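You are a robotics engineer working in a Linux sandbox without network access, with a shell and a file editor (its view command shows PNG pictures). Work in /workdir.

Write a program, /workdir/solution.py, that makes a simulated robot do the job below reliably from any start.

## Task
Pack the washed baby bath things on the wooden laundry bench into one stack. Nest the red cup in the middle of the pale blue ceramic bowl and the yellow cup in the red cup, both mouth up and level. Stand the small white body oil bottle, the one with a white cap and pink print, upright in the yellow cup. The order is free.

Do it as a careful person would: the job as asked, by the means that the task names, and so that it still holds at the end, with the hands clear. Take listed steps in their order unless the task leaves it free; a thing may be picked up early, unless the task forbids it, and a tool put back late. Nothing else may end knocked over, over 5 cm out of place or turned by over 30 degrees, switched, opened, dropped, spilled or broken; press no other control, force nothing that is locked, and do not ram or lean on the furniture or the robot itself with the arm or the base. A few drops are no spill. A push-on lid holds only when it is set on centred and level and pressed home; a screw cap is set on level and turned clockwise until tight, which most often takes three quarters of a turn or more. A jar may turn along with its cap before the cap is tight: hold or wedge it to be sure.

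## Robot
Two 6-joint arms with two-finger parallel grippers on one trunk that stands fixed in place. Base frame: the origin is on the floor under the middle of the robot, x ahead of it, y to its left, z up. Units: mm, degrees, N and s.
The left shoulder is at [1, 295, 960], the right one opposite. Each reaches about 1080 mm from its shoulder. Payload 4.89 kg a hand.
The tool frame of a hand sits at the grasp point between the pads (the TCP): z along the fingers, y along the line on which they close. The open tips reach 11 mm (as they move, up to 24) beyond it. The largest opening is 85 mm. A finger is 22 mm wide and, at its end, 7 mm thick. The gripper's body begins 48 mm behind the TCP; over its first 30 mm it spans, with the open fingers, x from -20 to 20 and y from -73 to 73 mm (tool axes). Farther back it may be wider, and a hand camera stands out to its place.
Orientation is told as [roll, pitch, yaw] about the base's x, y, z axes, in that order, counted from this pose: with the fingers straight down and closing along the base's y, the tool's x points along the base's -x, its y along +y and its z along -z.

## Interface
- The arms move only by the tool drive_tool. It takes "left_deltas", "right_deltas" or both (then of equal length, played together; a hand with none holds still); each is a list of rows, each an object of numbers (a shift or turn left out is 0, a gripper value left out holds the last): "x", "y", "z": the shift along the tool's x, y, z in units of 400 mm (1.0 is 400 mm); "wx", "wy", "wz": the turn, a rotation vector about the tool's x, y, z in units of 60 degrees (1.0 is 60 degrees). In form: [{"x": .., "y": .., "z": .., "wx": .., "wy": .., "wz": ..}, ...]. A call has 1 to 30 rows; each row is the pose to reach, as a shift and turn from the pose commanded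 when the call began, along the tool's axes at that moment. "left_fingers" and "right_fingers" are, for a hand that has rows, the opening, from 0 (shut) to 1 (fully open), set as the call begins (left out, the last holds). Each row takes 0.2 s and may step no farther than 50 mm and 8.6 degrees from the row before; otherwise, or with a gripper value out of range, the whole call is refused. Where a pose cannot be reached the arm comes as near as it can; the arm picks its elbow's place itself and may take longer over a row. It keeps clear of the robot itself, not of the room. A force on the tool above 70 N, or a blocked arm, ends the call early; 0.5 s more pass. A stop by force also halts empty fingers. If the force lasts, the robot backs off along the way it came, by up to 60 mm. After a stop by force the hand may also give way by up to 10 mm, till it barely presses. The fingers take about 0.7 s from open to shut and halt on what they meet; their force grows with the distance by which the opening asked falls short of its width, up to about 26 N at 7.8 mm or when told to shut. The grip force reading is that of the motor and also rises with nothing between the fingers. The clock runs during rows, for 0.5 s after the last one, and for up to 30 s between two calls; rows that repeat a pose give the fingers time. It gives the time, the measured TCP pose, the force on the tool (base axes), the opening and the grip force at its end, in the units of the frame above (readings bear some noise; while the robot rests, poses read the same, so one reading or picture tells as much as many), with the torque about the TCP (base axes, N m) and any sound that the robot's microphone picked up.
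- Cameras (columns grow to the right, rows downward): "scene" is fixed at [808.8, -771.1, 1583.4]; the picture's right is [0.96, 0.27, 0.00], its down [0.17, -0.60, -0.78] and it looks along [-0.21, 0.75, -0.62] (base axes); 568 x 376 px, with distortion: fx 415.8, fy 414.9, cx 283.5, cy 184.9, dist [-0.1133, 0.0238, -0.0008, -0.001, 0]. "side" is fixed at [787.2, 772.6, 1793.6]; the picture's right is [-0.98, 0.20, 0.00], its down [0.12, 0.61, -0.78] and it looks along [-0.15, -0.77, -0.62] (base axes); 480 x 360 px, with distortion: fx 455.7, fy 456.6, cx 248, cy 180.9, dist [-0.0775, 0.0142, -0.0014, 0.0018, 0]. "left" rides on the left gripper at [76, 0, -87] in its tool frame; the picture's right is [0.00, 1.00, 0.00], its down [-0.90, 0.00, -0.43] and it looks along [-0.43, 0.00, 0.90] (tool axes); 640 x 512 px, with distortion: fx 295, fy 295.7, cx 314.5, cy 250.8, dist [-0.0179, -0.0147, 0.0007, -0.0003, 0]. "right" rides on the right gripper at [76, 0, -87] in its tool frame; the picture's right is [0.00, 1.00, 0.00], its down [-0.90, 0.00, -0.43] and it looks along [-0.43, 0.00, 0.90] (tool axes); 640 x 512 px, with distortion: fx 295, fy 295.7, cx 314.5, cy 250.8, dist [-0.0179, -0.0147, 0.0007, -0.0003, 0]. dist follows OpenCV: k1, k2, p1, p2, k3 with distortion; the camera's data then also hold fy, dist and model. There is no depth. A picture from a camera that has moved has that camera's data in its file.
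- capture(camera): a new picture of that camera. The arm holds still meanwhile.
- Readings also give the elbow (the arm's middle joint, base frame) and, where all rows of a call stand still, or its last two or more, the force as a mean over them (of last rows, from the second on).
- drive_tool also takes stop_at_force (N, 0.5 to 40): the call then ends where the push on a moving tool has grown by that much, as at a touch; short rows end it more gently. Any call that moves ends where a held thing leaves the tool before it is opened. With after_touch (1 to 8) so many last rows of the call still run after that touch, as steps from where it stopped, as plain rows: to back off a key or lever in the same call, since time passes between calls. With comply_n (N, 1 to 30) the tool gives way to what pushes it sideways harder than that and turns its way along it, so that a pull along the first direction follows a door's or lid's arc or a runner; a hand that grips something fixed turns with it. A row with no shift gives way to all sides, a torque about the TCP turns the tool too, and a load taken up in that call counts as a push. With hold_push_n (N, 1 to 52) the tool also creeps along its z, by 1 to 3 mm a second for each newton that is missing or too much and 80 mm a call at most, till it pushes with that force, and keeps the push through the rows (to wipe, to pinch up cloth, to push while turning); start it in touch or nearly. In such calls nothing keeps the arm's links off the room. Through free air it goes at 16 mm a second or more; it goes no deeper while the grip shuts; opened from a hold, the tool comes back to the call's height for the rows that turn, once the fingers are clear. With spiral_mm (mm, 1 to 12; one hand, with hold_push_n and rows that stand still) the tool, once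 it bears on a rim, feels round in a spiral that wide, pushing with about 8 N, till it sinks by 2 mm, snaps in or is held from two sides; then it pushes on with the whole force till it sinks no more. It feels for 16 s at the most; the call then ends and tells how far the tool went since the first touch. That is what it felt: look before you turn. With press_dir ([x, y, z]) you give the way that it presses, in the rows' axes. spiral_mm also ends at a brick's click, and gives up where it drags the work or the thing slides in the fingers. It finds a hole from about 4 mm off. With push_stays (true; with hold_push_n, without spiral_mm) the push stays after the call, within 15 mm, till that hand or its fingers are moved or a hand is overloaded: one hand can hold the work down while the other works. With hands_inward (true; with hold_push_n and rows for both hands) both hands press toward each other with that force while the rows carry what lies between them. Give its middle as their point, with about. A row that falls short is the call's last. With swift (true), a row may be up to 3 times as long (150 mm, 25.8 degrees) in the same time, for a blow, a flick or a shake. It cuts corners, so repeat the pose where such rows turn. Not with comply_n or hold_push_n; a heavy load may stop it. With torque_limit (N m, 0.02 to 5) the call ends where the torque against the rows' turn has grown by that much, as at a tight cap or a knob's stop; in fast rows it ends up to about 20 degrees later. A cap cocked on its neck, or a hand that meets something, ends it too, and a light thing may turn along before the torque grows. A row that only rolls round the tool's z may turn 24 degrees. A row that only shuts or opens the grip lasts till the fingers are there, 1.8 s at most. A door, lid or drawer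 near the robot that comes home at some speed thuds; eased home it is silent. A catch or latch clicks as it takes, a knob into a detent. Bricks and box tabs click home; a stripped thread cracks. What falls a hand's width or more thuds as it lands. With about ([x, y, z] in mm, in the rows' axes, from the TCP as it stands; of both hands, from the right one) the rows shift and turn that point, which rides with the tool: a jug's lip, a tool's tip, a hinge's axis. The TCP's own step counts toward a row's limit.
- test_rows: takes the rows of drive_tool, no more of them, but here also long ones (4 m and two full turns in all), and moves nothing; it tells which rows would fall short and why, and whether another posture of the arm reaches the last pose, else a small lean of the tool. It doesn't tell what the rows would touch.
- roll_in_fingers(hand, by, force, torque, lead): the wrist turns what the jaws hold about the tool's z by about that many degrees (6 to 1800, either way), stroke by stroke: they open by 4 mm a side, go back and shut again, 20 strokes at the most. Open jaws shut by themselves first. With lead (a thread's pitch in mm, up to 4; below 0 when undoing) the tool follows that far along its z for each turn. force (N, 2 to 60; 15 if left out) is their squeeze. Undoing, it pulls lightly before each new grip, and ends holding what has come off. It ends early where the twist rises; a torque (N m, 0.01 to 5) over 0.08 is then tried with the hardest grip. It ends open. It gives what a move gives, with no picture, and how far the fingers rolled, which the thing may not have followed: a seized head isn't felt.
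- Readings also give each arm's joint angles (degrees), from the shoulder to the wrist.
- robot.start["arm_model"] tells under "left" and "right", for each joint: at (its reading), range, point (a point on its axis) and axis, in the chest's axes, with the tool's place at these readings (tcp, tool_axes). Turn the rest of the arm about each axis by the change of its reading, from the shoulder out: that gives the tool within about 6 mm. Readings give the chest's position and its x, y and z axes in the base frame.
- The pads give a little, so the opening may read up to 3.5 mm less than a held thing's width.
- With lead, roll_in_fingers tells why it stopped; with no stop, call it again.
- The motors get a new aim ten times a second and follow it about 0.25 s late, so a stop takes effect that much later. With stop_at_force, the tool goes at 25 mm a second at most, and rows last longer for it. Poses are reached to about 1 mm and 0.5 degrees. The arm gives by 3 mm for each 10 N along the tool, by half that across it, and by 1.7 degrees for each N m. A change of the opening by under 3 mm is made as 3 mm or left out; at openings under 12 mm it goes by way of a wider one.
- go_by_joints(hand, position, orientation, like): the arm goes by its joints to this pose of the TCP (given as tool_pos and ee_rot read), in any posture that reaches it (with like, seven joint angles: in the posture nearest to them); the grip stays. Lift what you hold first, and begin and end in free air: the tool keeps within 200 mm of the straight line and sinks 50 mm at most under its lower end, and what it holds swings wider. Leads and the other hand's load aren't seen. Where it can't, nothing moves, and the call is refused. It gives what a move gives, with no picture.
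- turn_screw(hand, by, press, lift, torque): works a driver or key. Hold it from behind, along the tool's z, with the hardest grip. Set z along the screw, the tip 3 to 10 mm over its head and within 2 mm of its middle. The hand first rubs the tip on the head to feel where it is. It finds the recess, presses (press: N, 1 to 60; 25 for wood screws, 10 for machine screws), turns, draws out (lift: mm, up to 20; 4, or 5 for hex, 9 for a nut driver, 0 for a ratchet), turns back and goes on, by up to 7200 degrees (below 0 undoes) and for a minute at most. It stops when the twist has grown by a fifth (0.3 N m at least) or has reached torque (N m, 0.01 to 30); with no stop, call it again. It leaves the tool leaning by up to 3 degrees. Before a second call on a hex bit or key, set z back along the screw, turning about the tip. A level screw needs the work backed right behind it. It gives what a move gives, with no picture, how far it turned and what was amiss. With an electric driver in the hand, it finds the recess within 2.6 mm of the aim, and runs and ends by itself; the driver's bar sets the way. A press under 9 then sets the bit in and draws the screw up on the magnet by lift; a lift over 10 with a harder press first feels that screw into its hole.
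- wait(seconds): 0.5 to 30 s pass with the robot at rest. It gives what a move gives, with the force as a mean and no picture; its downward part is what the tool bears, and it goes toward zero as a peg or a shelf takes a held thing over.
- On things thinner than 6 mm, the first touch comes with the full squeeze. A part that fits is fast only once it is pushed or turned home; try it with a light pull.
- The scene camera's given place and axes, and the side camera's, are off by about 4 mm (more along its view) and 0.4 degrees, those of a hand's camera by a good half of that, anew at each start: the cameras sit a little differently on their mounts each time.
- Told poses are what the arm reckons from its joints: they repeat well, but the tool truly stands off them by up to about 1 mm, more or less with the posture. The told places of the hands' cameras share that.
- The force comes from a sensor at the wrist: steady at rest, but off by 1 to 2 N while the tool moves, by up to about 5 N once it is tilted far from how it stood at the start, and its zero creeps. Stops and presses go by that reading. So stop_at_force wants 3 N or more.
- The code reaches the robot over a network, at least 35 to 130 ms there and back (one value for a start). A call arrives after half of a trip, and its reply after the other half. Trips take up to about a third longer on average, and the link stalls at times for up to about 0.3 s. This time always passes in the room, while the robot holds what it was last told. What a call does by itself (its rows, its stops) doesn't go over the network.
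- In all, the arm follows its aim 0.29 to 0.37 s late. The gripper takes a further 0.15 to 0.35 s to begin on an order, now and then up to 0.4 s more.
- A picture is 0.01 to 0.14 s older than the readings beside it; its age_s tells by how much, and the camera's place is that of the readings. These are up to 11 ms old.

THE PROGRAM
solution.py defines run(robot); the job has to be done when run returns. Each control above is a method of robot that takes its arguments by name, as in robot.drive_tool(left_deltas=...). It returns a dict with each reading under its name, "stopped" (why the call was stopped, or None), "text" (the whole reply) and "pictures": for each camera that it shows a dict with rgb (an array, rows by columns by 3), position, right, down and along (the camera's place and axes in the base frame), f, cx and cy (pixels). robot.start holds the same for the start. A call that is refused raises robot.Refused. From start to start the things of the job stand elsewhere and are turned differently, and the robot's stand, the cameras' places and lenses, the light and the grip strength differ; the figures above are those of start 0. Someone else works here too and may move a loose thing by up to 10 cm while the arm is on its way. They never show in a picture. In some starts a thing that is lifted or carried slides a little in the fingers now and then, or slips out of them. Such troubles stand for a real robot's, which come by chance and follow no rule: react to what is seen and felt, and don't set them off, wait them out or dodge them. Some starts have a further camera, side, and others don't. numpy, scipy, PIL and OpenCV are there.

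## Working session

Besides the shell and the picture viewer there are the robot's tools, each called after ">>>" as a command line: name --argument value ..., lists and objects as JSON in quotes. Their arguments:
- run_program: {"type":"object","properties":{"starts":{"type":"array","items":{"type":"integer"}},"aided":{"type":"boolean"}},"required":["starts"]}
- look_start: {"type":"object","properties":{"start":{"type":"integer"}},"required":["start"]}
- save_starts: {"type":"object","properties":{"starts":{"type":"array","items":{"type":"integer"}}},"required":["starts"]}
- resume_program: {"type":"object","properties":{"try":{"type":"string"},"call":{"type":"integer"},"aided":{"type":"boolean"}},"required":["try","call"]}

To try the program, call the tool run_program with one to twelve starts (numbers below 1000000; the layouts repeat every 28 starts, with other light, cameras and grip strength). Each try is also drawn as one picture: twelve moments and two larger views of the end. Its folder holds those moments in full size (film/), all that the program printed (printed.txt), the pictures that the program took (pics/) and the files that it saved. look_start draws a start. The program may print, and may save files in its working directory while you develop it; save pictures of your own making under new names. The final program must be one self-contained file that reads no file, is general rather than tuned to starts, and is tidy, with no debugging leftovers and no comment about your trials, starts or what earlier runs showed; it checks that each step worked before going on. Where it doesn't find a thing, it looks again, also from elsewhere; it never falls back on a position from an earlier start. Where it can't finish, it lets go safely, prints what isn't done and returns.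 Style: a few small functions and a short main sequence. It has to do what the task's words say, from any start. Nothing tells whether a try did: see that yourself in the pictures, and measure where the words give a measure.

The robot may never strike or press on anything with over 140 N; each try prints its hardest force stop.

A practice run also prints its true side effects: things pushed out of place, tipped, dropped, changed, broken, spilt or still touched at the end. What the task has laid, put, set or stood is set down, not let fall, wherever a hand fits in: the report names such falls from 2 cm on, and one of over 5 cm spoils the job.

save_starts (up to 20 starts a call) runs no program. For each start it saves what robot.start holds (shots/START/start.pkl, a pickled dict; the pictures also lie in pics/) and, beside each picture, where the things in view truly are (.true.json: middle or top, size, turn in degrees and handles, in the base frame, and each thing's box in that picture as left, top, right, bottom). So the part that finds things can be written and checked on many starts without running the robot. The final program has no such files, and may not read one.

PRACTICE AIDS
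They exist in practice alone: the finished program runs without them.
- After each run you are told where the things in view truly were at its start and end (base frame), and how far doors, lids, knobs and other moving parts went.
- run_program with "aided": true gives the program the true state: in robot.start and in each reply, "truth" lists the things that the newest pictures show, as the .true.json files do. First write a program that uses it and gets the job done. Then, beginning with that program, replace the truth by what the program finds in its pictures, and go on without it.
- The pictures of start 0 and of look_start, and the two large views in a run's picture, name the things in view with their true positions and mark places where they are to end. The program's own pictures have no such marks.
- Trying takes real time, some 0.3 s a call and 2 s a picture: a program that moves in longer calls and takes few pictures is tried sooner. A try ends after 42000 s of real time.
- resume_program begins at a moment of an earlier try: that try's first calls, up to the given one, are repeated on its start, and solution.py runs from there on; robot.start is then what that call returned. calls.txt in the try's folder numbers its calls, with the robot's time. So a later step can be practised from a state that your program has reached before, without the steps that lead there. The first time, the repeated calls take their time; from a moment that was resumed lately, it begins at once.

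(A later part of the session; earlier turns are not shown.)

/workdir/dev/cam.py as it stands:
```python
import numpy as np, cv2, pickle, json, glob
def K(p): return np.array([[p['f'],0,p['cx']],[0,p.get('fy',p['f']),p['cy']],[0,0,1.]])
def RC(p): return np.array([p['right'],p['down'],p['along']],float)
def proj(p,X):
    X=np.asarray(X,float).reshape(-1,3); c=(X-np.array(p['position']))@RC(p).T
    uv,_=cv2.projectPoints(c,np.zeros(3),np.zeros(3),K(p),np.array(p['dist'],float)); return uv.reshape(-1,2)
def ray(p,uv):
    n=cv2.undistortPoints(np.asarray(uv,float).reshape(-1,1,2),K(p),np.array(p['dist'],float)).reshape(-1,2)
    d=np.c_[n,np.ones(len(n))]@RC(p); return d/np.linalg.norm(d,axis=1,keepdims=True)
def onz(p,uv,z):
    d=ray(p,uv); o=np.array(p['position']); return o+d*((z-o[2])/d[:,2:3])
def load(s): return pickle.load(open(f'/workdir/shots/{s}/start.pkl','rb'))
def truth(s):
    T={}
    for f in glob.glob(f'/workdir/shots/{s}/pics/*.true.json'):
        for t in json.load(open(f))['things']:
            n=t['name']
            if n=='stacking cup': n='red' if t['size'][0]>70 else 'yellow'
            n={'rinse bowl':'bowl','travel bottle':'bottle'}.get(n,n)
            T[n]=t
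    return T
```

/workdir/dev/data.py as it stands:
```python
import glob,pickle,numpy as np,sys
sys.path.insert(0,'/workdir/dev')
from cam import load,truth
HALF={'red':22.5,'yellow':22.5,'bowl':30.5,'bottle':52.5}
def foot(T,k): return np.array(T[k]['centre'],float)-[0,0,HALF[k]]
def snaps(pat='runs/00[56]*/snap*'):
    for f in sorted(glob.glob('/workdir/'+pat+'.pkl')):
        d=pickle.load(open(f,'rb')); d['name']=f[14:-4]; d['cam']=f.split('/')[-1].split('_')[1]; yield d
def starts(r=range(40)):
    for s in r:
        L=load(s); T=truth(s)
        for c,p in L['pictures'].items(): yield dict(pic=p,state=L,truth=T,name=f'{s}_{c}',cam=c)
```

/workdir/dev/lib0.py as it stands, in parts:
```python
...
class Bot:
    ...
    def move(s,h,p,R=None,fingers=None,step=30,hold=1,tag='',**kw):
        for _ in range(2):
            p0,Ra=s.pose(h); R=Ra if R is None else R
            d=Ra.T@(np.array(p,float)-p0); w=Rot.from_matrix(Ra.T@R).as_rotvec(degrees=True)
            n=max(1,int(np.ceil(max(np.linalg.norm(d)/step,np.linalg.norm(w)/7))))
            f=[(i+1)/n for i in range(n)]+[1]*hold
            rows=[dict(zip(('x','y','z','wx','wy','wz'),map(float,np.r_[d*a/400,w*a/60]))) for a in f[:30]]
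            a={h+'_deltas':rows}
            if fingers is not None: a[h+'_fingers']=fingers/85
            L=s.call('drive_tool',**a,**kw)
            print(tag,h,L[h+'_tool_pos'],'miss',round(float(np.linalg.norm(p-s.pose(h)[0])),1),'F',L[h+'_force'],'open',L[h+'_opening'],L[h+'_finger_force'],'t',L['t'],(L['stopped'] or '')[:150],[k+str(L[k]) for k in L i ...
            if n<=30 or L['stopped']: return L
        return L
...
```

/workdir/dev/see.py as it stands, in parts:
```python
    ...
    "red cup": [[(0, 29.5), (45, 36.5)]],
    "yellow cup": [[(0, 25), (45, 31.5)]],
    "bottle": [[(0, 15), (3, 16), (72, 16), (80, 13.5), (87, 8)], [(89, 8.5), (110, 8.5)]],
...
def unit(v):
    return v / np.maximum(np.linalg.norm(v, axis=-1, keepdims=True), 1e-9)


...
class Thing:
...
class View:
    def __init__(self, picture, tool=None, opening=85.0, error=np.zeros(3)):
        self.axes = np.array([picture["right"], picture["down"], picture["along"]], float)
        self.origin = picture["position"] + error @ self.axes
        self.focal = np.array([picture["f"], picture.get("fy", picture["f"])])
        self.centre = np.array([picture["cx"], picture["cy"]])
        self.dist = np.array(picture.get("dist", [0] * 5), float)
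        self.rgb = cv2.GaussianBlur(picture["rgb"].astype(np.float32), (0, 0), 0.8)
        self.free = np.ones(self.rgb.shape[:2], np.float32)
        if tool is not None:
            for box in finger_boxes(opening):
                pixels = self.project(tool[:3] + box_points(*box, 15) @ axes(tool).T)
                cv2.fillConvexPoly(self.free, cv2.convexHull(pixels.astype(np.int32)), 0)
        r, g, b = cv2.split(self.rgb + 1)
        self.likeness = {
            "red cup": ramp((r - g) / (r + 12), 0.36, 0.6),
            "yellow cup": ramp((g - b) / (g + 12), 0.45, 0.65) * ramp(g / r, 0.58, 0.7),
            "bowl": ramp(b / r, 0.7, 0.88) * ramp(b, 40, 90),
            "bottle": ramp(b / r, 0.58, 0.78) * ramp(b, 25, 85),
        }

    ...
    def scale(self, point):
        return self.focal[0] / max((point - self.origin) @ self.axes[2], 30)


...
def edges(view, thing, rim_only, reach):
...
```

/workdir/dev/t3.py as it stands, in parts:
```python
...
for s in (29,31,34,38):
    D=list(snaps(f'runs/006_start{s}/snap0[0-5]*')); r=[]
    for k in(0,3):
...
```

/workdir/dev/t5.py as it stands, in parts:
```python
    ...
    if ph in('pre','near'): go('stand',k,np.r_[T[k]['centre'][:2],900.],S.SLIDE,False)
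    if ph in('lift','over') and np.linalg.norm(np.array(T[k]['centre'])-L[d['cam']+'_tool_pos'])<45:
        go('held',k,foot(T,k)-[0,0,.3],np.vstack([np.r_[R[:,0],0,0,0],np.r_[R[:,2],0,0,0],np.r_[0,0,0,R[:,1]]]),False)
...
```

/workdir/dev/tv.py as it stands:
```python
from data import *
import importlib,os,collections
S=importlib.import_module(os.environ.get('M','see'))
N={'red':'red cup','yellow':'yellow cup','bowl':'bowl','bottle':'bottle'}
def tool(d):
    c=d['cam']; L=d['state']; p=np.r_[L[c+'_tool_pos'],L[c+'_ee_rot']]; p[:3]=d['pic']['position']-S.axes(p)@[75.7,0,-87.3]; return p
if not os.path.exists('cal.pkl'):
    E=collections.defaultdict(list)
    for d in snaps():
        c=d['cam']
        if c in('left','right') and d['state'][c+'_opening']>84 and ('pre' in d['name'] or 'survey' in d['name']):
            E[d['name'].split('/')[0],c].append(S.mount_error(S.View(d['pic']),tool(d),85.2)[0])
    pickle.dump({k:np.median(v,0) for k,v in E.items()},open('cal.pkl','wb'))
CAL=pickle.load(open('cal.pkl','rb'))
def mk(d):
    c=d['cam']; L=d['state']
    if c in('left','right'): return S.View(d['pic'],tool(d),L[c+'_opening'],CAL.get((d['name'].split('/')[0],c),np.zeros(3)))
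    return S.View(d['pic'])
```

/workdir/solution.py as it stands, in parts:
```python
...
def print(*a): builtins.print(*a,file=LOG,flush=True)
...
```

```bash
cd /workdir/dev; cat > t6.py <<'E'
from t5 import *
# edge offsets (mm) at the true pose, by height on the thing and side
for kk in('red','yellow','bottle'):
    A=[]
    for key,k,f0,free,rim,v,R in cases:
        if k!=kk or key not in('stand','held'): continue
        t=S.Thing(N[k],f0,S.UP); P,Nn,off,st=S.edges(v,t,False,8); w=st**8; o=w@off/(w.sum(1)+1e-9)
        x=S.unit(R[:,0]*[1,1,0])
        for p,oo,s in zip(P,o,st.max(1)):
            if s>.5: A.append((p[2]-f0[2],(p-f0)@x/np.linalg.norm((p-f0)[:2]),oo/v.scale(p),key=='held'))
    A=np.array(A); hs=[-1,2,15,30,43,46] if kk!='bottle' else [-1,1,5,30,60,73,81,88,100,109,111]
    for a,b in zip(hs,hs[1:]):
        print(kk,a,b,[ (int(m.sum()),round(float(np.median(A[m,2])),1) if m.any() else None) for lo,hi in((-1.1,-.6),(-.6,.6),(.6,1.1)) for m in[(A[:,0]>=a)&(A[:,0]<b)&(A[:,1]>lo)&(A[:,1]<=hi)]])
E
python t6.py
```

```text
red -1 2 [(0, None), (32, 0.4), (493, 1.1)]
red 2 15 [(0, None), (66, 0.8), (74, 1.0)]
red 15 30 [(0, None), (89, -0.1), (106, 1.0)]
red 30 43 [(0, None), (80, 0.2), (88, 1.0)]
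red 43 46 [(1047, 0.2), (1177, 0.5), (211, 1.2)]
yellow -1 2 [(0, None), (3, 2.3), (437, 1.9)]
yellow 2 15 [(0, None), (16, 1.9), (70, 0.8)]
yellow 15 30 [(0, None), (31, 1.3), (71, 0.6)]
yellow 30 43 [(0, None), (43, 1.2), (89, 0.9)]
yellow 43 46 [(728, -0.3), (798, 0.6), (126, 1.0)]
bottle -1 1 [(0, None), (12, -0.2), (169, -0.0)]
bottle 1 5 [(0, None), (123, -0.1), (60, 1.0)]
bottle 5 30 [(0, None), (285, -0.0), (0, None)]
bottle 30 60 [(0, None), (285, 0.2), (0, None)]
bottle 60 73 [(0, None), (173, -0.7), (0, None)]
bottle 73 81 [(8, -0.9), (130, -1.2), (0, None)]
bottle 81 88 [(3, 1.4), (13, -0.1), (2, 2.8)]
bottle 88 100 [(3, 2.9), (60, 0.5), (0, None)]
bottle 100 109 [(0, None), (65, 0.4), (0, None)]
bottle 109 111 [(71, -0.4), (59, -0.0), (0, None)]
```

```bash
cd /workdir/dev; python - <<'E'
from data import *
A=np.array([np.r_[L['left_tool_pos'],L['left_ee_rot'],L['right_tool_pos'],L['right_ee_rot'],L['left_opening'],L['chest position']] for L in map(load,range(40))]); print(A.min(0),A.max(0))
E
cat > main.py <<'E'
"""Nest the red cup in the bowl and the yellow cup in the red one, then stand the bottle in it.

Lengths are in mm and angles in degrees. A pose is [x, y, z, roll, pitch, yaw] in the base frame.
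"""
from dataclasses import dataclass, replace
from functools import lru_cache
from itertools import product

import cv2
import numpy as np
from scipy import ndimage
from scipy.spatial.transform import Rotation

BOWL, RED, YELLOW, BOTTLE = STACK = ("bowl", "red cup", "yellow cup", "bottle")
SIDE = {"left": 1, "right": -1}
UP = np.array([0.0, 0.0, 1.0])
BENCH = 900.0
AREA = np.array([[500.0, -660.0], [1180.0, 580.0]])
CELL = 5.0
FLOOR_THICKNESS = 4.0
CAMERA_IN_TOOL = np.array([76.0, 0.0, -87.0])

# Bodies of revolution: convex parts, each a list of (height, radius).
SHAPES = {
    BOWL: [[(0, 27), (15, 42), (30, 53), (45, 58), (61, 60)]],
    RED: [[(0, 30), (45, 37)]],
    YELLOW: [[(0, 26), (45, 32)]],
    BOTTLE: [[(0, 15), (3, 16), (64, 16), (72, 15.2), (80, 12.3), (87, 8)], [(89, 9), (110, 9)]],
}


@dataclass(frozen=True)
class Grip:
    height: float    # place on the thing's axis that comes between the pads
    depth: float     # how far the finger tips reach beyond that place
    approach: float  # opening on the way in
    release: float   # opening on the way out
    lift: float      # rise that takes the fingers clear of the thing
    pitches: tuple   # leans of the hand about its closing line
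    rolls: tuple     # leans of the hand along its closing line
    nesting: float   # largest pitch with which the hand fits into the stack


GRIPS = {
    RED: Grip(45, 10, 85, 77.5, 45, (0, 10, 20, 35, 45, 60), (0, 9, -9), 20),
    YELLOW: Grip(45, 10, 80, 68, 45, (0, 10, 20, 35, 45, 60), (0,), 20),
    BOTTLE: Grip(68, 16, 62, 52, 80, (0, 15, 25, 35, 45, 55, 65, 80), (0,), 65),
}

# Freedoms of a fit, as rows of (shift, turn); a unit of turn moves a point 40 mm away by 1 mm.
SLIDE, SWIVEL, FREE = np.eye(6)[:2], np.eye(6)[[0, 1, 5]], np.eye(6)


class Setback(Exception):
    """A step did not work; the bench has to be looked at afresh."""


# ---------------------------------------------------------------- geometry

def unit(v):
    return v / np.maximum(np.linalg.norm(v, axis=-1, keepdims=True), 1e-9)


def axes(pose):
    return Rotation.from_euler("xyz", pose[3:], degrees=True).as_matrix() * [-1, 1, -1]


def pose_of(position, tool_axes):
    return np.r_[position, Rotation.from_matrix(tool_axes * [-1, 1, -1]).as_euler("xyz", degrees=True)]


def raised(pose, rise):
    return pose + np.r_[rise * UP, 0, 0, 0]


def between(start, end, step):
    count = max(np.linalg.norm((end - start)[:3]) / step, np.abs(end - start)[3:].sum() / 7)
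    return list(np.linspace(start, end, int(count) + 2)[1:])


@dataclass(frozen=True, eq=False)
class Thing:
    name: str
    foot: np.ndarray
    axis: np.ndarray
    score: float = 0.0

    @property
    def height(self):
        return SHAPES[self.name][-1][-1][0]

    @property
    def radius(self):
        return max(r for _, r in SHAPES[self.name][0])

    @property
    def middle(self):
        return self.foot + self.axis * self.height / 2

    @property
    def tilt(self):
        return np.degrees(np.arccos(np.clip(self.axis[2], -1, 1)))

    @property
    def frame(self):
        heading = np.degrees(np.arctan2(self.axis[1], self.axis[0]))
        return Rotation.from_euler("yz", [self.tilt, heading], degrees=True).as_matrix()

    def rings(self, profile=None, count=48):
        turn = np.linspace(0, 2 * np.pi, count, endpoint=False)
        circle = np.c_[np.cos(turn), np.sin(turn), 0 * turn]
        local = [r * circle + h * UP for h, r in profile or sum(SHAPES[self.name], [])]
        return self.foot + np.vstack(local) @ self.frame.T

    def gap(self, points, hollow=False, wider=0.0):
        """Signed distance of points from the thing's enclosing cylinder, less its cavity if hollow."""
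        along = (points - self.foot) @ self.axis
        across = np.linalg.norm(points - self.foot - along[:, None] * self.axis, axis=1)
        gap = np.maximum(across - self.radius - wider, np.abs(along - self.height / 2) - self.height / 2)
        if hollow:
            gap = np.maximum(gap, np.interp(along, *zip(*SHAPES[self.name][0])) - 3 - across)
        return gap

    def nudged(self, step):
        axis = Rotation.from_rotvec(step[3:] / 40).apply(self.axis)
        return replace(self, foot=self.middle + step[:3] - axis * self.height / 2, axis=axis)

    def in_tool(self, pose):
        return replace(self, foot=(self.foot - pose[:3]) @ axes(pose), axis=self.axis @ axes(pose))

    def in_base(self, pose):
        return replace(self, foot=pose[:3] + axes(pose) @ self.foot, axis=axes(pose) @ self.axis)


def apart(a, b):
    return np.linalg.norm((a.middle - b.middle)[:2])


# ---------------------------------------------------------------- the shape of hand and arm

def tip_length(opening):
    return np.sqrt(56.8**2 - (37.1 - (85 - opening) / 2) ** 2) - 32


def gripper_boxes(opening):
    tip, half = tip_length(opening), opening / 2
    finger = [((-11, half, tip - 37), (11, half + 8, tip)),
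              ((-7, half, tip - 33), (7, half + 15, tip - 16)),
              ((-14, half, tip - 58), (14, half + 24, tip - 33)),
              ((-20, 25, -78), (20, 63 + opening / 8.5, -45))]
    mirrored = [((a[0], -b[1], a[2]), (b[0], -a[1], b[2])) for a, b in finger]
    return finger + mirrored + [((-30, -40, -85), (30, 40, -64))]


def box_points(low, high, spacing):
    ticks = [np.linspace(a, b, 2 + int((b - a) / spacing)) for a, b in zip(low, high)]
    points = np.stack(np.meshgrid(*ticks), -1).reshape(-1, 3)
    return points[((points == low) | (points == high)).any(1)]


@lru_cache(None)
def hand_points(opening):
    wrist, camera, back = ((-40, -40, -240), (40, 40, -85)), ((40, -22, -122), (104, 22, -78)), ((-55, -18, -120), (-33, 18, -80))
    return np.vstack([box_points(*box, 10) for box in gripper_boxes(opening)]
                     + [box_points(*box, 20) for box in (wrist, camera, back)])


def shoulder(hand):
    return np.array([60.0, 420.0 * SIDE[hand], 960.0])


def posture(hand, pose):
    """The arm's stretch, the twist of its last joint, and the places of its wrist housings."""
    x, y, z = axes(pose).T
    wrist = pose[:3] - 242 * z - shoulder(hand)
    plane = np.arctan2(wrist[1], wrist[0]) + SIDE[hand] * np.arcsin(134 / max(np.hypot(*wrist[:2]), 135))
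    normal = np.array([-np.sin(plane), np.cos(plane), 0])
    inner = wrist - 100 * unit(np.cross(z, normal))
    forearm = inner + 134 * SIDE[hand] * normal
    twist = abs(np.degrees(np.arctan2(normal @ x, normal @ y))) if abs(normal @ z) < 0.88 else 180
    return np.linalg.norm(forearm), twist, shoulder(hand) + [wrist, inner, forearm]


def reachable(hand, pose):
    stretch, twist, _ = posture(hand, pose)
    return stretch < 809 and twist < 135 and abs(pose[5]) < 170


def within_reach(hand, pose):
    inward = np.r_[unit((shoulder(hand) - pose[:3])[:2]), 0, 0, 0, 0]
    return next((p for p in pose + np.arange(0, 400, 5)[:, None] * inward if posture(hand, p)[0] < 809), pose)


# ---------------------------------------------------------------- pictures

def ramp(x, low, high):
    return np.clip((x - low) / (high - low), 0, 1)


def sample(image, pixels):
    return cv2.remap(image, pixels.astype(np.float32), None, cv2.INTER_LINEAR)


class View:
    """A picture with its camera, a mask of what is not hidden, and how like each thing its pixels are."""

    def __init__(self, picture, error=np.zeros(3)):
        self.axes = np.array([picture["right"], picture["down"], picture["along"]], float)
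        self.origin = picture["position"] + error @ self.axes
        self.focal = np.array([picture["f"], picture.get("fy", picture["f"])])
        self.centre = np.array([picture["cx"], picture["cy"]])
        self.dist = np.array(picture.get("dist", [0] * 5), float)
        self.rgb = cv2.GaussianBlur(picture["rgb"].astype(np.float32), (0, 0), 0.8)
        self.free = np.ones(self.rgb.shape[:2], np.float32)
        r, g, b = cv2.split(self.rgb + 1)
        self.likeness = {
            BOWL: ramp(b / r, 0.7, 0.88) * ramp(b, 40, 90),
            RED: ramp((r - g) / (r + 12), 0.36, 0.6),
            YELLOW: ramp((g - b) / (g + 12), 0.45, 0.65) * ramp(g / r, 0.58, 0.7),
            BOTTLE: ramp(b / r, 0.58, 0.78) * ramp(b, 25, 85),
        }

    def project(self, points):
        seen = (points - self.origin) @ self.axes.T
        depth = np.maximum(seen[..., 2], 1)
        x, y = seen[..., 0] / depth, seen[..., 1] / depth
        k1, k2, p1, p2, k3 = self.dist
        r = np.minimum(x * x + y * y, 2.5)
        gain = 1 + r * (k1 + r * (k2 + r * k3))
        bent = np.stack([x * gain + 2 * p1 * x * y + p2 * (r + 2 * x * x),
                         y * gain + 2 * p2 * x * y + p1 * (r + 2 * y * y)], -1)
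        return np.clip(bent * self.focal + self.centre, -5000, 5000).astype(np.float32)

    def rays(self):
        pixels = np.dstack(np.indices(self.free.shape)[::-1]).astype(np.float32)
        matrix = np.vstack([np.c_[np.diag(self.focal), self.centre], UP])
        ideal = cv2.undistortPoints(pixels.reshape(-1, 1, 2), matrix, self.dist).reshape(pixels.shape)
        return np.dstack([ideal, np.ones(self.free.shape)]) @ self.axes

    def scale(self, point):
        return self.focal[0] / max((point - self.origin) @ self.axes[2], 30)

    def hide(self, points):
        cv2.fillConvexPoly(self.free, cv2.convexHull(self.project(points).astype(np.int32)), 0)


def tool_of(picture, pose):
    return np.r_[picture["position"] - axes(pose) @ CAMERA_IN_TOOL, pose[3:]]


def mount_error(picture, pose, opening):
    """How far a hand camera sits off its told place, from the bare metal strips on the finger tips."""
    low, high, back = opening / 2 + 2.1, opening / 2 + 7.5, tip_length(opening) - 37
    marks = [((10.7, s * y, z), (0, s * way, 0))
             for s in (1, -1) for y, way in ((low, 1), (high, -1)) for z in back + np.arange(2, 22, 3)]
    marks += [((10.7, s * y, back), UP) for s in (1, -1) for y in np.linspace(low + 1, high - 1, 4)]
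    spots, inward = np.array(marks).transpose(1, 0, 2) @ axes(pose).T
    view, error = View(picture), np.zeros(3)
    grey = view.rgb.mean(2)
    for pitch in (1.0, 0.2):
        trials = error + pitch * (np.indices((17, 17, 17)).reshape(3, -1).T - 8)
        places = tool_of(picture, pose)[:3] + spots - (trials @ view.axes)[:, None]
        gap = inward * (0.3 + pitch / 2)
        contrast = (sample(grey, view.project(places + gap)) - sample(grey, view.project(places - gap))).mean(1)
        error = trials[contrast.argmax()]
    return error if contrast.max() > 25 else np.zeros(3)


# ---------------------------------------------------------------- finding things by their outlines

def outline(view, thing, nested):
    """Points on the thing's outline and their outward directions in the picture.

    Of the bowl and of a nested cup only the rim is taken, of the nested bottle what stands above it."""
    parts = SHAPES[thing.name]
    if thing.name == BOWL or (nested and thing.name != BOTTLE):
        parts = [parts[0][-1:]]
    clouds = [thing.rings(part) for part in parts]
    hulls = [cloud[cv2.convexHull(view.project(cloud), returnPoints=False)[:, 0]] for cloud in clouds]
    shadows = [view.project(hull) for hull in hulls]
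    points, normals = [], []
    for i, (hull, shadow) in enumerate(zip(hulls, shadows)):
        run = np.r_[0, np.cumsum(np.linalg.norm(shadow - np.roll(shadow, -1, 0), axis=1))]
        stops = np.linspace(0, run[-1], 30 if i else 72, endpoint=False)
        spots = np.stack([np.interp(stops, run, np.r_[c, c[0]]) for c in hull.T], -1)
        pixels = view.project(spots)
        tangent = unit(np.roll(pixels, -1, 0) - np.roll(pixels, 1, 0))
        keep = (spots - thing.foot) @ thing.axis > (44 if nested else -1)
        for other in shadows[:i] + shadows[i + 1:]:
            keep &= [cv2.pointPolygonTest(other, p, True) < -2 for p in pixels.tolist()]
        points.append(spots[keep])
        normals.append(np.c_[tangent[:, 1], -tangent[:, 0]][keep])
    return np.vstack(points), np.vstack(normals)


def edges(view, thing, nested, reach):
    """For each visible outline point, how much the pixels across it look like the thing's edge."""
    points, normals = outline(view, thing, nested)
    offsets = np.arange(-int(reach) - 3, int(reach) + 4.0)
    pixels = view.project(points)[:, None] + offsets[:, None] * normals[:, None]
    colour, like, free = (sample(image, pixels) for image in (view.rgb, view.likeness[thing.name], view.free))
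    inner, outer = colour[:, 2:-4], colour[:, 4:-2]
    step = np.linalg.norm(inner - outer, axis=2) / (np.linalg.norm(inner + outer, axis=2) / 2 + 60)
    inside, outside = np.maximum(like[:, :-6], like[:, 1:-5]), like[:, 6:]
    strength = step / (step + 0.1) * inside * (1 - 0.6 * outside) * free[:, :-6] * free[:, 6:]
    seen = (free[:, np.abs(offsets) == 3] > 0.99).all(1)
    return points[seen], normals[seen], offsets[3:-3], strength[seen]


def scored(thing, views, nested=False):
    slack = 1.0 if len(views) == 1 else 2.5
    found = np.concatenate([edges(view, thing, nested, 1 + slack * view.scale(thing.middle))[3].max(1) for view in views])
    return replace(thing, score=found.sum() / max(len(found), 30))


def fit(thing, views, freedom=SLIDE, nested=False, reach=8.0):
    """Draw the thing's outline onto the edges in the views, from coarse to fine."""
    for spread in np.geomspace(reach, 0.7, 12):
        stiffness, pull = 0.3 * np.eye(len(freedom)), np.zeros(len(freedom))
        for view in views:
            sigma = max(spread * view.scale(thing.middle), 1.5)
            points, normals, offsets, strength = edges(view, thing, nested, 2.5 * sigma)
            belief = strength**3 * np.exp(-0.5 * (offsets / sigma) ** 2)
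            target = belief @ offsets / (belief.sum(1) + 1e-9)
            weight = belief.max(1) / (belief.max(1) + 0.05)
            motion = freedom[:, None, :3] + np.cross(freedom[:, None, 3:] / 40, points - thing.middle)
            slope = ((view.project(points + motion) - view.project(points)) * normals).sum(2)
            stiffness += (slope * weight) @ slope.T
            pull += (slope * weight) @ target
        thing = thing.nudged(np.linalg.solve(stiffness, pull) @ freedom)
    return scored(thing, views, nested)


def candidates(model, views, count, area=AREA):
    """Shifts of the model over the bench at which all views show a patch of its colour."""
    grid = np.dstack(np.meshgrid(*[np.arange(a, b, 6.0) for a, b in area.T]))
    grid = np.dstack([grid, 0 * grid[..., 0]])
    h, r = model.height, model.radius
    if model.name == BOWL:
        core = model.rings([(h, 0.9 * r)], 9)
    else:
        core = model.rings([(0.15 * h, 0.6 * r), (0.6 * h, 0.6 * r), (0.9 * h, 0.3 * r)], 3)
    total, weight = 3 * np.log(0.15), 3
    for view in views:
        like = view.likeness[model.name]
        size = int(5 * r * view.scale(np.r_[area.mean(0), BENCH])) + 1
        patch = like * (1 - 0.7 * cv2.blur(like, (size, size)))
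        for point in core:
            pixels = view.project(grid + point)
            free = sample(view.free, pixels)
            total, weight = total + free * np.log(sample(patch, pixels) + 0.15), weight + free
    merit = np.exp(total / weight)
    peaks = (merit == ndimage.maximum_filter(merit, 7)) & (merit > 0.28)
    return best([replace(model, foot=model.foot + shift, score=m) for shift, m in zip(grid[peaks], merit[peaks])], count)


def best(things, count):
    return sorted(things, key=lambda thing: -thing.score)[:count]


def lying(name, heading):
    """The thing on its side on the bench, with its middle over the origin."""
    (_, low), (height, high) = SHAPES[name][0][0], SHAPES[name][0][-1]
    axis = unit(np.array([np.cos(heading), np.sin(heading), max(high - low, 0) / height]))
    thing = Thing(name, np.zeros(3), axis)
    return replace(thing, foot=np.r_[-thing.middle[:2], BENCH - thing.rings()[:, 2].min()])


def find(name, views, area=AREA):
    """The thing standing on the bench or, failing that, fallen over; None if it is not seen."""
    found = [fit(c, views) for c in candidates(Thing(name, BENCH * UP, UP), views, 8, area)]
    if name != BOWL and not any(thing.score > 0.6 for thing in found):
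        guesses = [c for heading in np.arange(12) * np.pi / 6 for c in candidates(lying(name, heading), views, 3, area)]
        found += [replace(t, score=t.score - 0.03) for t in (fit(c, views, SWIVEL) for c in best(guesses, 24))]
    return next((thing for thing in best(found, 1) if thing.score > 0.45), None)


def find_nested(name, holder, views):
    """The thing if it sits upright in the middle of its holder, else None."""
    thing = fit(Thing(name, holder.foot + FLOOR_THICKNESS * UP, UP), views, nested=True, reach=4)
    return thing if thing.score > 0.3 and apart(thing, holder) < (12 if name == BOTTLE else 7) else None


# ---------------------------------------------------------------- the room over the bench

def surface_points(view, others):
    """Places in the view's picture whose height is told by matching it with views from nearby."""
    def window(image):
        return cv2.blur(image, (7, 7))

    def texture(v):
        return np.log(v.rgb[..., 0] + 20) + np.log(v.rgb[..., 2] + 20)

    rays = view.rays()
    rays = rays / np.maximum(-rays[..., 2:], 0.2)
    own, textures = texture(view), [texture(other) for other in others]
    mean = window(own)
    spread = window(own * own) - mean * mean
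    levels, matches = np.arange(BENCH - 18, BENCH + 270, 6), []
    for level in levels:
        places, match = view.origin + rays * (view.origin[2] - level), 1
        for other, image in zip(others, textures):
            pixels = other.project(places)
            warped = sample(image, pixels)
            middle = window(warped)
            alike = 2 * (window(own * warped) - mean * middle) / (spread + window(warped * warped) - middle**2 + 6e-4)
            match = np.minimum(match, alike * (window(sample(other.free, pixels)) > 0.99))
        matches.append(match)
    matches = np.array(matches)
    index, top = matches.argmax(0), matches.max(0)
    rival = np.where(np.abs(np.arange(len(levels))[:, None, None] - index) > 4, matches, -1).max(0)
    sure = (top > 0.6) & (top > rival + 0.1) & (cv2.erode(view.free, np.ones((13, 13))) > 0)
    index = cv2.filterSpeckles(np.where(sure, index, -9).astype(np.int16), -9, 50, 1)[0]
    return (view.origin + rays * (view.origin[2] - levels[index])[..., None])[index >= 0]


class World:
    """The things of the job, which of them are stacked, and the distance to everything else."""

    def __init__(self, views, things, stacked, points):
        self.views, self.things, self.stacked = views, things, stacked
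        for thing in things.values():
            points = points[(thing.gap(points) > 12) | (points[:, 2] < BENCH + 10)]
        bins = [np.arange(a, b + 1, CELL) for a, b in zip([*AREA[0], BENCH - CELL / 2], [*AREA[1], BENCH + 400])]
        counts = np.histogramdd(points, bins)[0]
        dense = (counts > 0) & (ndimage.uniform_filter(counts, 3) * 27 > 25)
        solid = np.logical_or.accumulate(dense[..., ::-1], 2)[..., ::-1]
        self.bare = solid[..., 0] & ~solid[..., 3]
        solid &= solid[..., 3:4]
        self.field = CELL * (ndimage.distance_transform_edt(~solid) - ndimage.distance_transform_edt(solid) - 0.5 + solid)

    def gaps(self, points, ignore=(), hollow=(), wider=0.0):
        cells = (points - [*(AREA[0] + CELL / 2), BENCH]) / CELL
        gaps = np.minimum(ndimage.map_coordinates(self.field, cells.T, order=1, mode="nearest"), points[:, 2] - BENCH + 4)
        for name, thing in self.things.items():
            if name not in ignore:
                gaps = np.minimum(gaps, thing.gap(points, name in hollow, wider))
        return gaps

    def room(self, hand, pose, opening, load=None, **options):
        """The least distance of hand, wrist and load from anything on the bench."""
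        points = hand_points(opening) if load is None else np.vstack([hand_points(opening), load.rings(count=12)])
        points = np.vstack([posture(hand, pose)[2], pose[:3] + points @ axes(pose).T])
        gaps = self.gaps(points, **options)
        return min(gaps[:3].min() - 65, gaps[3:].min())

    def free_spots(self, thing):
        """Bare places on the bench to stand the thing on, well apart, the nearest first."""
        cells = np.argwhere(ndimage.minimum_filter(ndimage.uniform_filter(self.bare * 1.0, 7), 11) > 0.15)
        spots = np.c_[AREA[0] + CELL * (cells + 0.5), np.full(len(cells), BENCH)]
        spots = spots[self.gaps(spots + 90 * UP, [thing.name]) > 50]
        for point in replace(thing, foot=12 * UP, axis=UP).rings([(0, 0), (0, thing.radius + 5)], 8):
            spots = spots[self.gaps(spots + point, [thing.name]) > 12]
        chosen = []
        while len(spots) and len(chosen) < 10:
            chosen.append(spots[np.linalg.norm(spots - thing.middle, axis=1).argmin()])
            spots = spots[np.linalg.norm(spots - chosen[-1], axis=1) > 70]
        return chosen


# ---------------------------------------------------------------- planning

@dataclass(frozen=True, eq=False)
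class Plan:
    cost: float
    hand: str
    load: Thing        # the thing in the tool's frame, once it is held
    turn: np.ndarray   # roll, pitch and yaw of the hand at the pick
    spot: np.ndarray   # place on the bench for it, or None for the stack


def cramped(room):
    return max(18 - room, 0) ** 2 / 8


def strain(hand, pose):
    stretch, twist, _ = posture(hand, pose)
    return max(stretch - 720, 0) / 20 + max(stretch - 795, 0) / 2 + (twist / 60) ** 2


def grasp_pose(thing, load, turn):
    """The pose with this turn at which the thing sits in the hand as the load does."""
    pose, height = np.r_[0, 0, 0, turn], GRIPS[thing.name].height
    return np.r_[thing.foot + height * thing.axis - axes(pose) @ (load.foot + height * load.axis), turn]


def upright_pose(load, foot, yaw):
    """The pose with this yaw at which the load stands upright on the given place."""
    x, y, z = load.axis
    turn = np.r_[np.degrees([np.arctan2(y, -z), np.arcsin(np.clip(x, -1, 1))]), yaw]
    return np.r_[foot - axes(np.r_[0, 0, 0, turn]) @ load.foot, turn]


def loads(name):
    """The ways to hold the thing: pitch, roll, and the thing in the tool's frame."""
    grip, radius = GRIPS[name], Thing(name, UP, UP).radius
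    for pitch, roll in product(sorted({s * p for p in grip.pitches for s in (1, -1)}), grip.rolls):
        if not roll or abs(pitch) <= grip.nesting:
            axis = UP @ axes(np.r_[0, 0, 0, roll, pitch, 0])
            pinch = (tip_length(2 * radius) - grip.depth - 0.4 * abs(roll)) * UP
            yield pitch, roll, Thing(name, pinch - grip.height * axis, axis)


def seat(world, name):
    return world.things[STACK[STACK.index(name) - 1]].foot + FLOOR_THICKNESS * UP


def hover_rise(foot):
    return BENCH + 90 - foot[2]


def setting_yaw(world, hand, load, spot):
    """The cost and the yaw of the best way to set the load down on a spot, or in the stack for None."""
    foot = seat(world, load.name) if spot is None else spot
    stack = world.stacked if spot is None else []
    options = dict(ignore=[load.name] + (stack if load.name != BOTTLE else []), hollow=stack)
    ways = [(np.inf, 0)]
    for yaw in range(-165, 166, 15):
        pose = upright_pose(load, foot, yaw)
        above = raised(pose, hover_rise(foot))
        if reachable(hand, pose) and reachable(hand, above):
            room = world.room(hand, pose, GRIPS[load.name].release, **options)
            ways.append((cramped(room) + strain(hand, above), yaw))
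    return min(ways)


def picking_turn(world, hand, thing, load, failed):
    """The cost and the turn of the best way to take the thing so that it is held as the load is."""
    grip = GRIPS[thing.name]
    holders = [name for name in world.stacked if apart(thing, world.things[name]) < 45]
    ways = [(np.inf, None)]
    for yaw in range(-180, 180, 10):
        pose = pose_of(UP, thing.frame @ axes(upright_pose(load, UP, yaw)))
        pose = grasp_pose(thing, load, pose[3:])
        above = raised(pose, grip.lift)
        if axes(pose)[2, 2] < -0.4 and abs(pose[3]) < 12 and reachable(hand, pose) and reachable(hand, above):
            room = min(world.room(hand, p, grip.approach, ignore=[thing.name], hollow=holders) for p in (pose, raised(pose, 18), above))
            repeats = sum(other == hand and np.abs(turn - pose[3:]).max() < 25 for other, turn in failed)
            ways.append((cramped(room) + strain(hand, above) + 25 * repeats, pose[3:]))
    return min(ways, key=lambda way: way[0])


def plan_transfer(world, thing, failed):
    """The best way to bring the thing into the stack, or first onto a handier spot on the bench."""
    plans, spots = [], world.free_spots(thing)
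    for hand, (pitch, roll, load) in product(SIDE, loads(thing.name)):
        cost, turn = picking_turn(world, hand, thing, load, failed)
        cost += (pitch / 20) ** 2 + abs(roll) / 3
        if abs(pitch) <= GRIPS[thing.name].nesting and np.isfinite(cost):
            plans.append(Plan(cost + setting_yaw(world, hand, load, None)[0], hand, load, turn, None))
        plans.append(Plan(cost + 40, hand, load, turn, "bench"))
    plans.sort(key=lambda plan: plan.cost)
    chosen = Plan(np.inf, None, None, None, None)
    for plan in plans:
        if plan.cost < chosen.cost and plan.spot is None:
            chosen = plan
        elif plan.cost < chosen.cost:
            for i, spot in enumerate(spots):
                if thing.tilt > 10 or np.linalg.norm(spot - thing.foot) > 80:
                    cost = plan.cost + i + setting_yaw(world, plan.hand, plan.load, spot)[0]
                    chosen = replace(plan, cost=cost, spot=spot) if cost < chosen.cost else chosen
    if chosen.hand is None:
        raise Setback(f"no way to take the {thing.name}")
    return chosen


def route(world, hand, start, goal, opening, load):
    """Way points to the goal, as low over the bench as leaves good room."""
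    margin, options = (50, {}) if load is None else (25, dict(ignore=[load.name], wider=60))
    routes = []
    for level in np.arange(BENCH + (170 if load is None else 90), BENCH + 340, 20):
        way = [start] + [within_reach(hand, raised(p, max(level - p[2], 0))) for p in (start, goal)] + [goal]
        poses = [p for a, b in zip(way, way[1:]) for p in between(a, b, 25)]
        lack = np.array([max(margin - world.room(hand, p, opening, load, **options), 0) for p in poses])
        routes.append(((lack**2).sum() + 2 * level, way[1:]))
    return min(routes, key=lambda r: r[0])[1]


# ---------------------------------------------------------------- driving the robot

class Arms:
    """The robot's controls in terms of poses, and what each hand holds."""

    def __init__(self, robot):
        self.robot, self.readings = robot, robot.start
        self.hand, self.load = None, None
        self.errors = {hand: mount_error(self.picture(hand), self.pose(hand), self.opening(hand)) for hand in SIDE}

    def pose(self, hand):
        return np.r_[self.readings[hand + "_tool_pos"], self.readings[hand + "_ee_rot"]]

    def opening(self, hand):
        return self.readings[hand + "_opening"]

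    def picture(self, camera):
        return self.robot.capture(camera=camera)["pictures"][camera]

    def look(self, hand):
        picture = self.picture(hand)
        view, tool = View(picture, self.errors[hand]), tool_of(picture, self.pose(hand))
        for box in gripper_boxes(self.opening(hand)):
            view.hide(tool[:3] + box_points(*box, 15) @ axes(tool).T)
        return view

    def drive(self, hand, poses, **options):
        start = self.pose(hand)
        rows = []
        for pose in poses:
            shift = (pose - start)[:3] @ axes(start) / 400
            turn = Rotation.from_matrix(axes(start).T @ axes(pose)).as_rotvec(degrees=True) / 60
            rows.append(dict(zip(("x", "y", "z", "wx", "wy", "wz"), np.r_[shift, turn].tolist())))
        self.readings = self.robot.drive_tool(**{hand + "_deltas": rows}, **options)
        if self.load is not None and self.opening(self.hand) < 2 * self.load.radius - 7.5:
            name, self.load = self.load.name, None
            raise Setback(f"the {name} slipped out of the fingers")

    def follow(self, hand, poses, **options):
        """Go through the poses; False if something stopped the hand or it fell short."""
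        for first in range(0, len(poses), 20):
            rows = poses[first:first + 20]
            self.drive(hand, rows + rows[-1:], **options)
            if self.readings["stopped"]:
                return False
        miss = np.abs(self.pose(hand) - poses[-1])
        return miss[:3].max() < 4 and miss[3:].max() < 3

    def move(self, hand, *way, **options):
        way = [self.pose(hand), *way]
        if not self.follow(hand, [p for a, b in zip(way, way[1:]) for p in between(a, b, 30)], **options):
            raise Setback(f"the {hand} hand did not get where it was sent")

    def fingers(self, hand, opening):
        self.drive(hand, [self.pose(hand)] * 6, **{hand + "_fingers": opening / 85})

    def travel(self, world, hand, goal):
        opening = round(min(self.opening(hand), 85))
        self.move(hand, *route(world, hand, self.pose(hand), goal, opening, self.load))

    def park(self, hand):
        """Straight up out of the things, and back beside the robot."""
        rest, pose = np.array([430, 480 * SIDE[hand], BENCH + 300, 0, 0, 0.0]), self.pose(hand)
        if np.abs(pose - rest).max() > 5:
            way = [within_reach(hand, raised(pose, max(BENCH + z - pose[2], 0))) for z in (90, 150, 260)]
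            self.move(hand, *way, rest)
        if self.opening(hand) < 80:
            self.fingers(hand, 85)


# ---------------------------------------------------------------- the steps of the job

def survey(arms, attempt):
    """Look over the bench with both hands, from other places at each attempt."""
    dx, dy, dz = [(0, 0, 0), (50, -90, -30), (-30, 90, 0), (60, 0, -70)][attempt % 4]
    sets = []
    for hand, y in (("left", 70), ("right", -200)):
        views = []
        for ahead, aside in ((0, 75 * SIDE[hand]), (0, 0), (70, 0)):
            arms.move(hand, np.array([670 + dx + ahead, y + dy + aside, BENCH + 360 + dz, 0, -15, 0.0]))
            views.append(arms.look(hand))
        arms.park(hand)
        sets.append(views)
    views = [view for first, _, last in sets for view in (first, last)]
    things, stacked = {}, []
    for holder, name in zip((None,) + STACK, STACK):
        thing = find_nested(name, things[holder], views) if holder in stacked else None
        if thing is not None or name == BOWL:
            stacked.append(name)
        thing = thing or find(name, views)
        if thing is not None:
            things[name] = thing
        elif name == BOWL:
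            raise Setback("the bowl is not to be seen")
    points = np.vstack([surface_points(middle, [first, last]) for first, middle, last in sets])
    return World(views, things, stacked, points)


def sight(world, thing, view):
    """The thing's place by a look from close by, which has to bear out where it was thought to be."""
    freedom = SLIDE if thing.tilt < 1 else SWIVEL
    seen = fit(thing, [view], freedom, reach=5)
    if seen.score < 0.33 or apart(seen, thing) > 10:
        raise Setback(f"the {thing.name} is not where it was")
    return seen if thing.name != BOTTLE else fit(seen, [view] + world.views, freedom, reach=3)


def pick(arms, world, thing, plan):
    hand, grip = plan.hand, GRIPS[thing.name]
    arms.fingers(hand, grip.approach)
    arms.travel(world, hand, raised(grasp_pose(thing, plan.load, plan.turn), grip.lift))
    thing = sight(world, thing, arms.look(hand))
    pose = grasp_pose(thing, plan.load, plan.turn)
    arms.move(hand, raised(pose, grip.lift - 15), pose, stop_at_force=6)
    if apart(sight(world, thing, arms.look(hand)), thing) > 4:
        raise Setback(f"the {thing.name} is not between the fingers")
    arms.fingers(hand, 2 * thing.radius - 10)
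    if not -6 < arms.opening(hand) - 2 * thing.radius < 3:
        raise Setback(f"the fingers did not close on the {thing.name}")
    arms.hand, arms.load = hand, plan.load
    arms.move(hand, raised(pose, grip.lift))


def watch_load(arms, view):
    """Follow a slide of the load in the fingers."""
    pose = arms.pose(arms.hand)
    x, y, z = axes(pose).T
    freedom = np.array([[*x, 0, 0, 0], [*z, 0, 0, 0], [0, 0, 0, *y]])
    still = scored(arms.load.in_base(pose), [view])
    slid = best([fit(replace(still, foot=still.foot - drop * UP), [view], freedom, reach=4) for drop in (0, 7, 14)], 1)[0]
    if slid.score > still.score + 0.12:
        arms.load = slid.in_tool(pose)
    view.hide(arms.load.in_base(pose).rings())


def watch_stack(world, view):
    """Bring the places of the bowl and of what is nested in it up to date."""
    old = world.things[BOWL]
    bowl = fit(old, [view], reach=5)
    if bowl.score < 0.45:
        near = old.foot[:2] + [[-130, -130], [130, 130]]
        bowl = best([bowl] + [fit(c, [view]) for c in candidates(Thing(BOWL, BENCH * UP, UP), [view], 6, near)], 1)[0]
    if bowl.score < 0.35:
        raise Setback("the bowl is not where it was")
    world.things[BOWL] = bowl
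    for holder, name in zip(world.stacked, world.stacked[1:]):
        thing = find_nested(name, world.things[holder], [view])
        if thing is None:
            raise Setback(f"the {name} is not seated in the {holder}")
        world.things[name] = thing


def set_down(arms, pose):
    """Lower the load until it bears on something, let go of it and rise clear."""
    hand, load = arms.hand, arms.load
    start = raised(pose, arms.pose(hand)[2] - pose[2])
    rows = between(arms.pose(hand), start, 10) + between(start, raised(pose, 18), 10) + between(raised(pose, 18), raised(pose, -10), 2)
    touched = not arms.follow(hand, rows, stop_at_force=4)
    if not touched or arms.pose(hand)[2] > pose[2] + 18:
        arms.move(hand, start)
        return False
    arms.load = None
    arms.fingers(hand, GRIPS[load.name].release)
    arms.move(hand, within_reach(hand, raised(arms.pose(hand), GRIPS[load.name].lift)), within_reach(hand, raised(pose, 85)))
    return True


def place(arms, world, spot):
    """Carry the load over the stack, or over a spot on the bench, aim by sight and set it down."""
    hand, name = arms.hand, arms.load.name
    cost, yaw = setting_yaw(world, hand, arms.load, spot)
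    for _ in range(6):
        foot = seat(world, name) if spot is None else spot
        aim = upright_pose(arms.load, foot, yaw)
        if not reachable(hand, raised(aim, hover_rise(foot))) or world.room(hand, aim, GRIPS[name].release, ignore=[name] + world.stacked) < 8:
            cost, yaw = setting_yaw(world, hand, arms.load, spot)
            aim = upright_pose(arms.load, foot, yaw)
        if not np.isfinite(cost):
            raise Setback(f"no way to set the {name} down")
        hover = raised(aim, hover_rise(foot))
        if np.abs(arms.pose(hand) - hover).max() > 15:
            arms.travel(world, hand, hover)
        else:
            arms.move(hand, hover)
        view = arms.look(hand)
        watch_load(arms, view)
        if spot is None:
            watch_stack(world, view)
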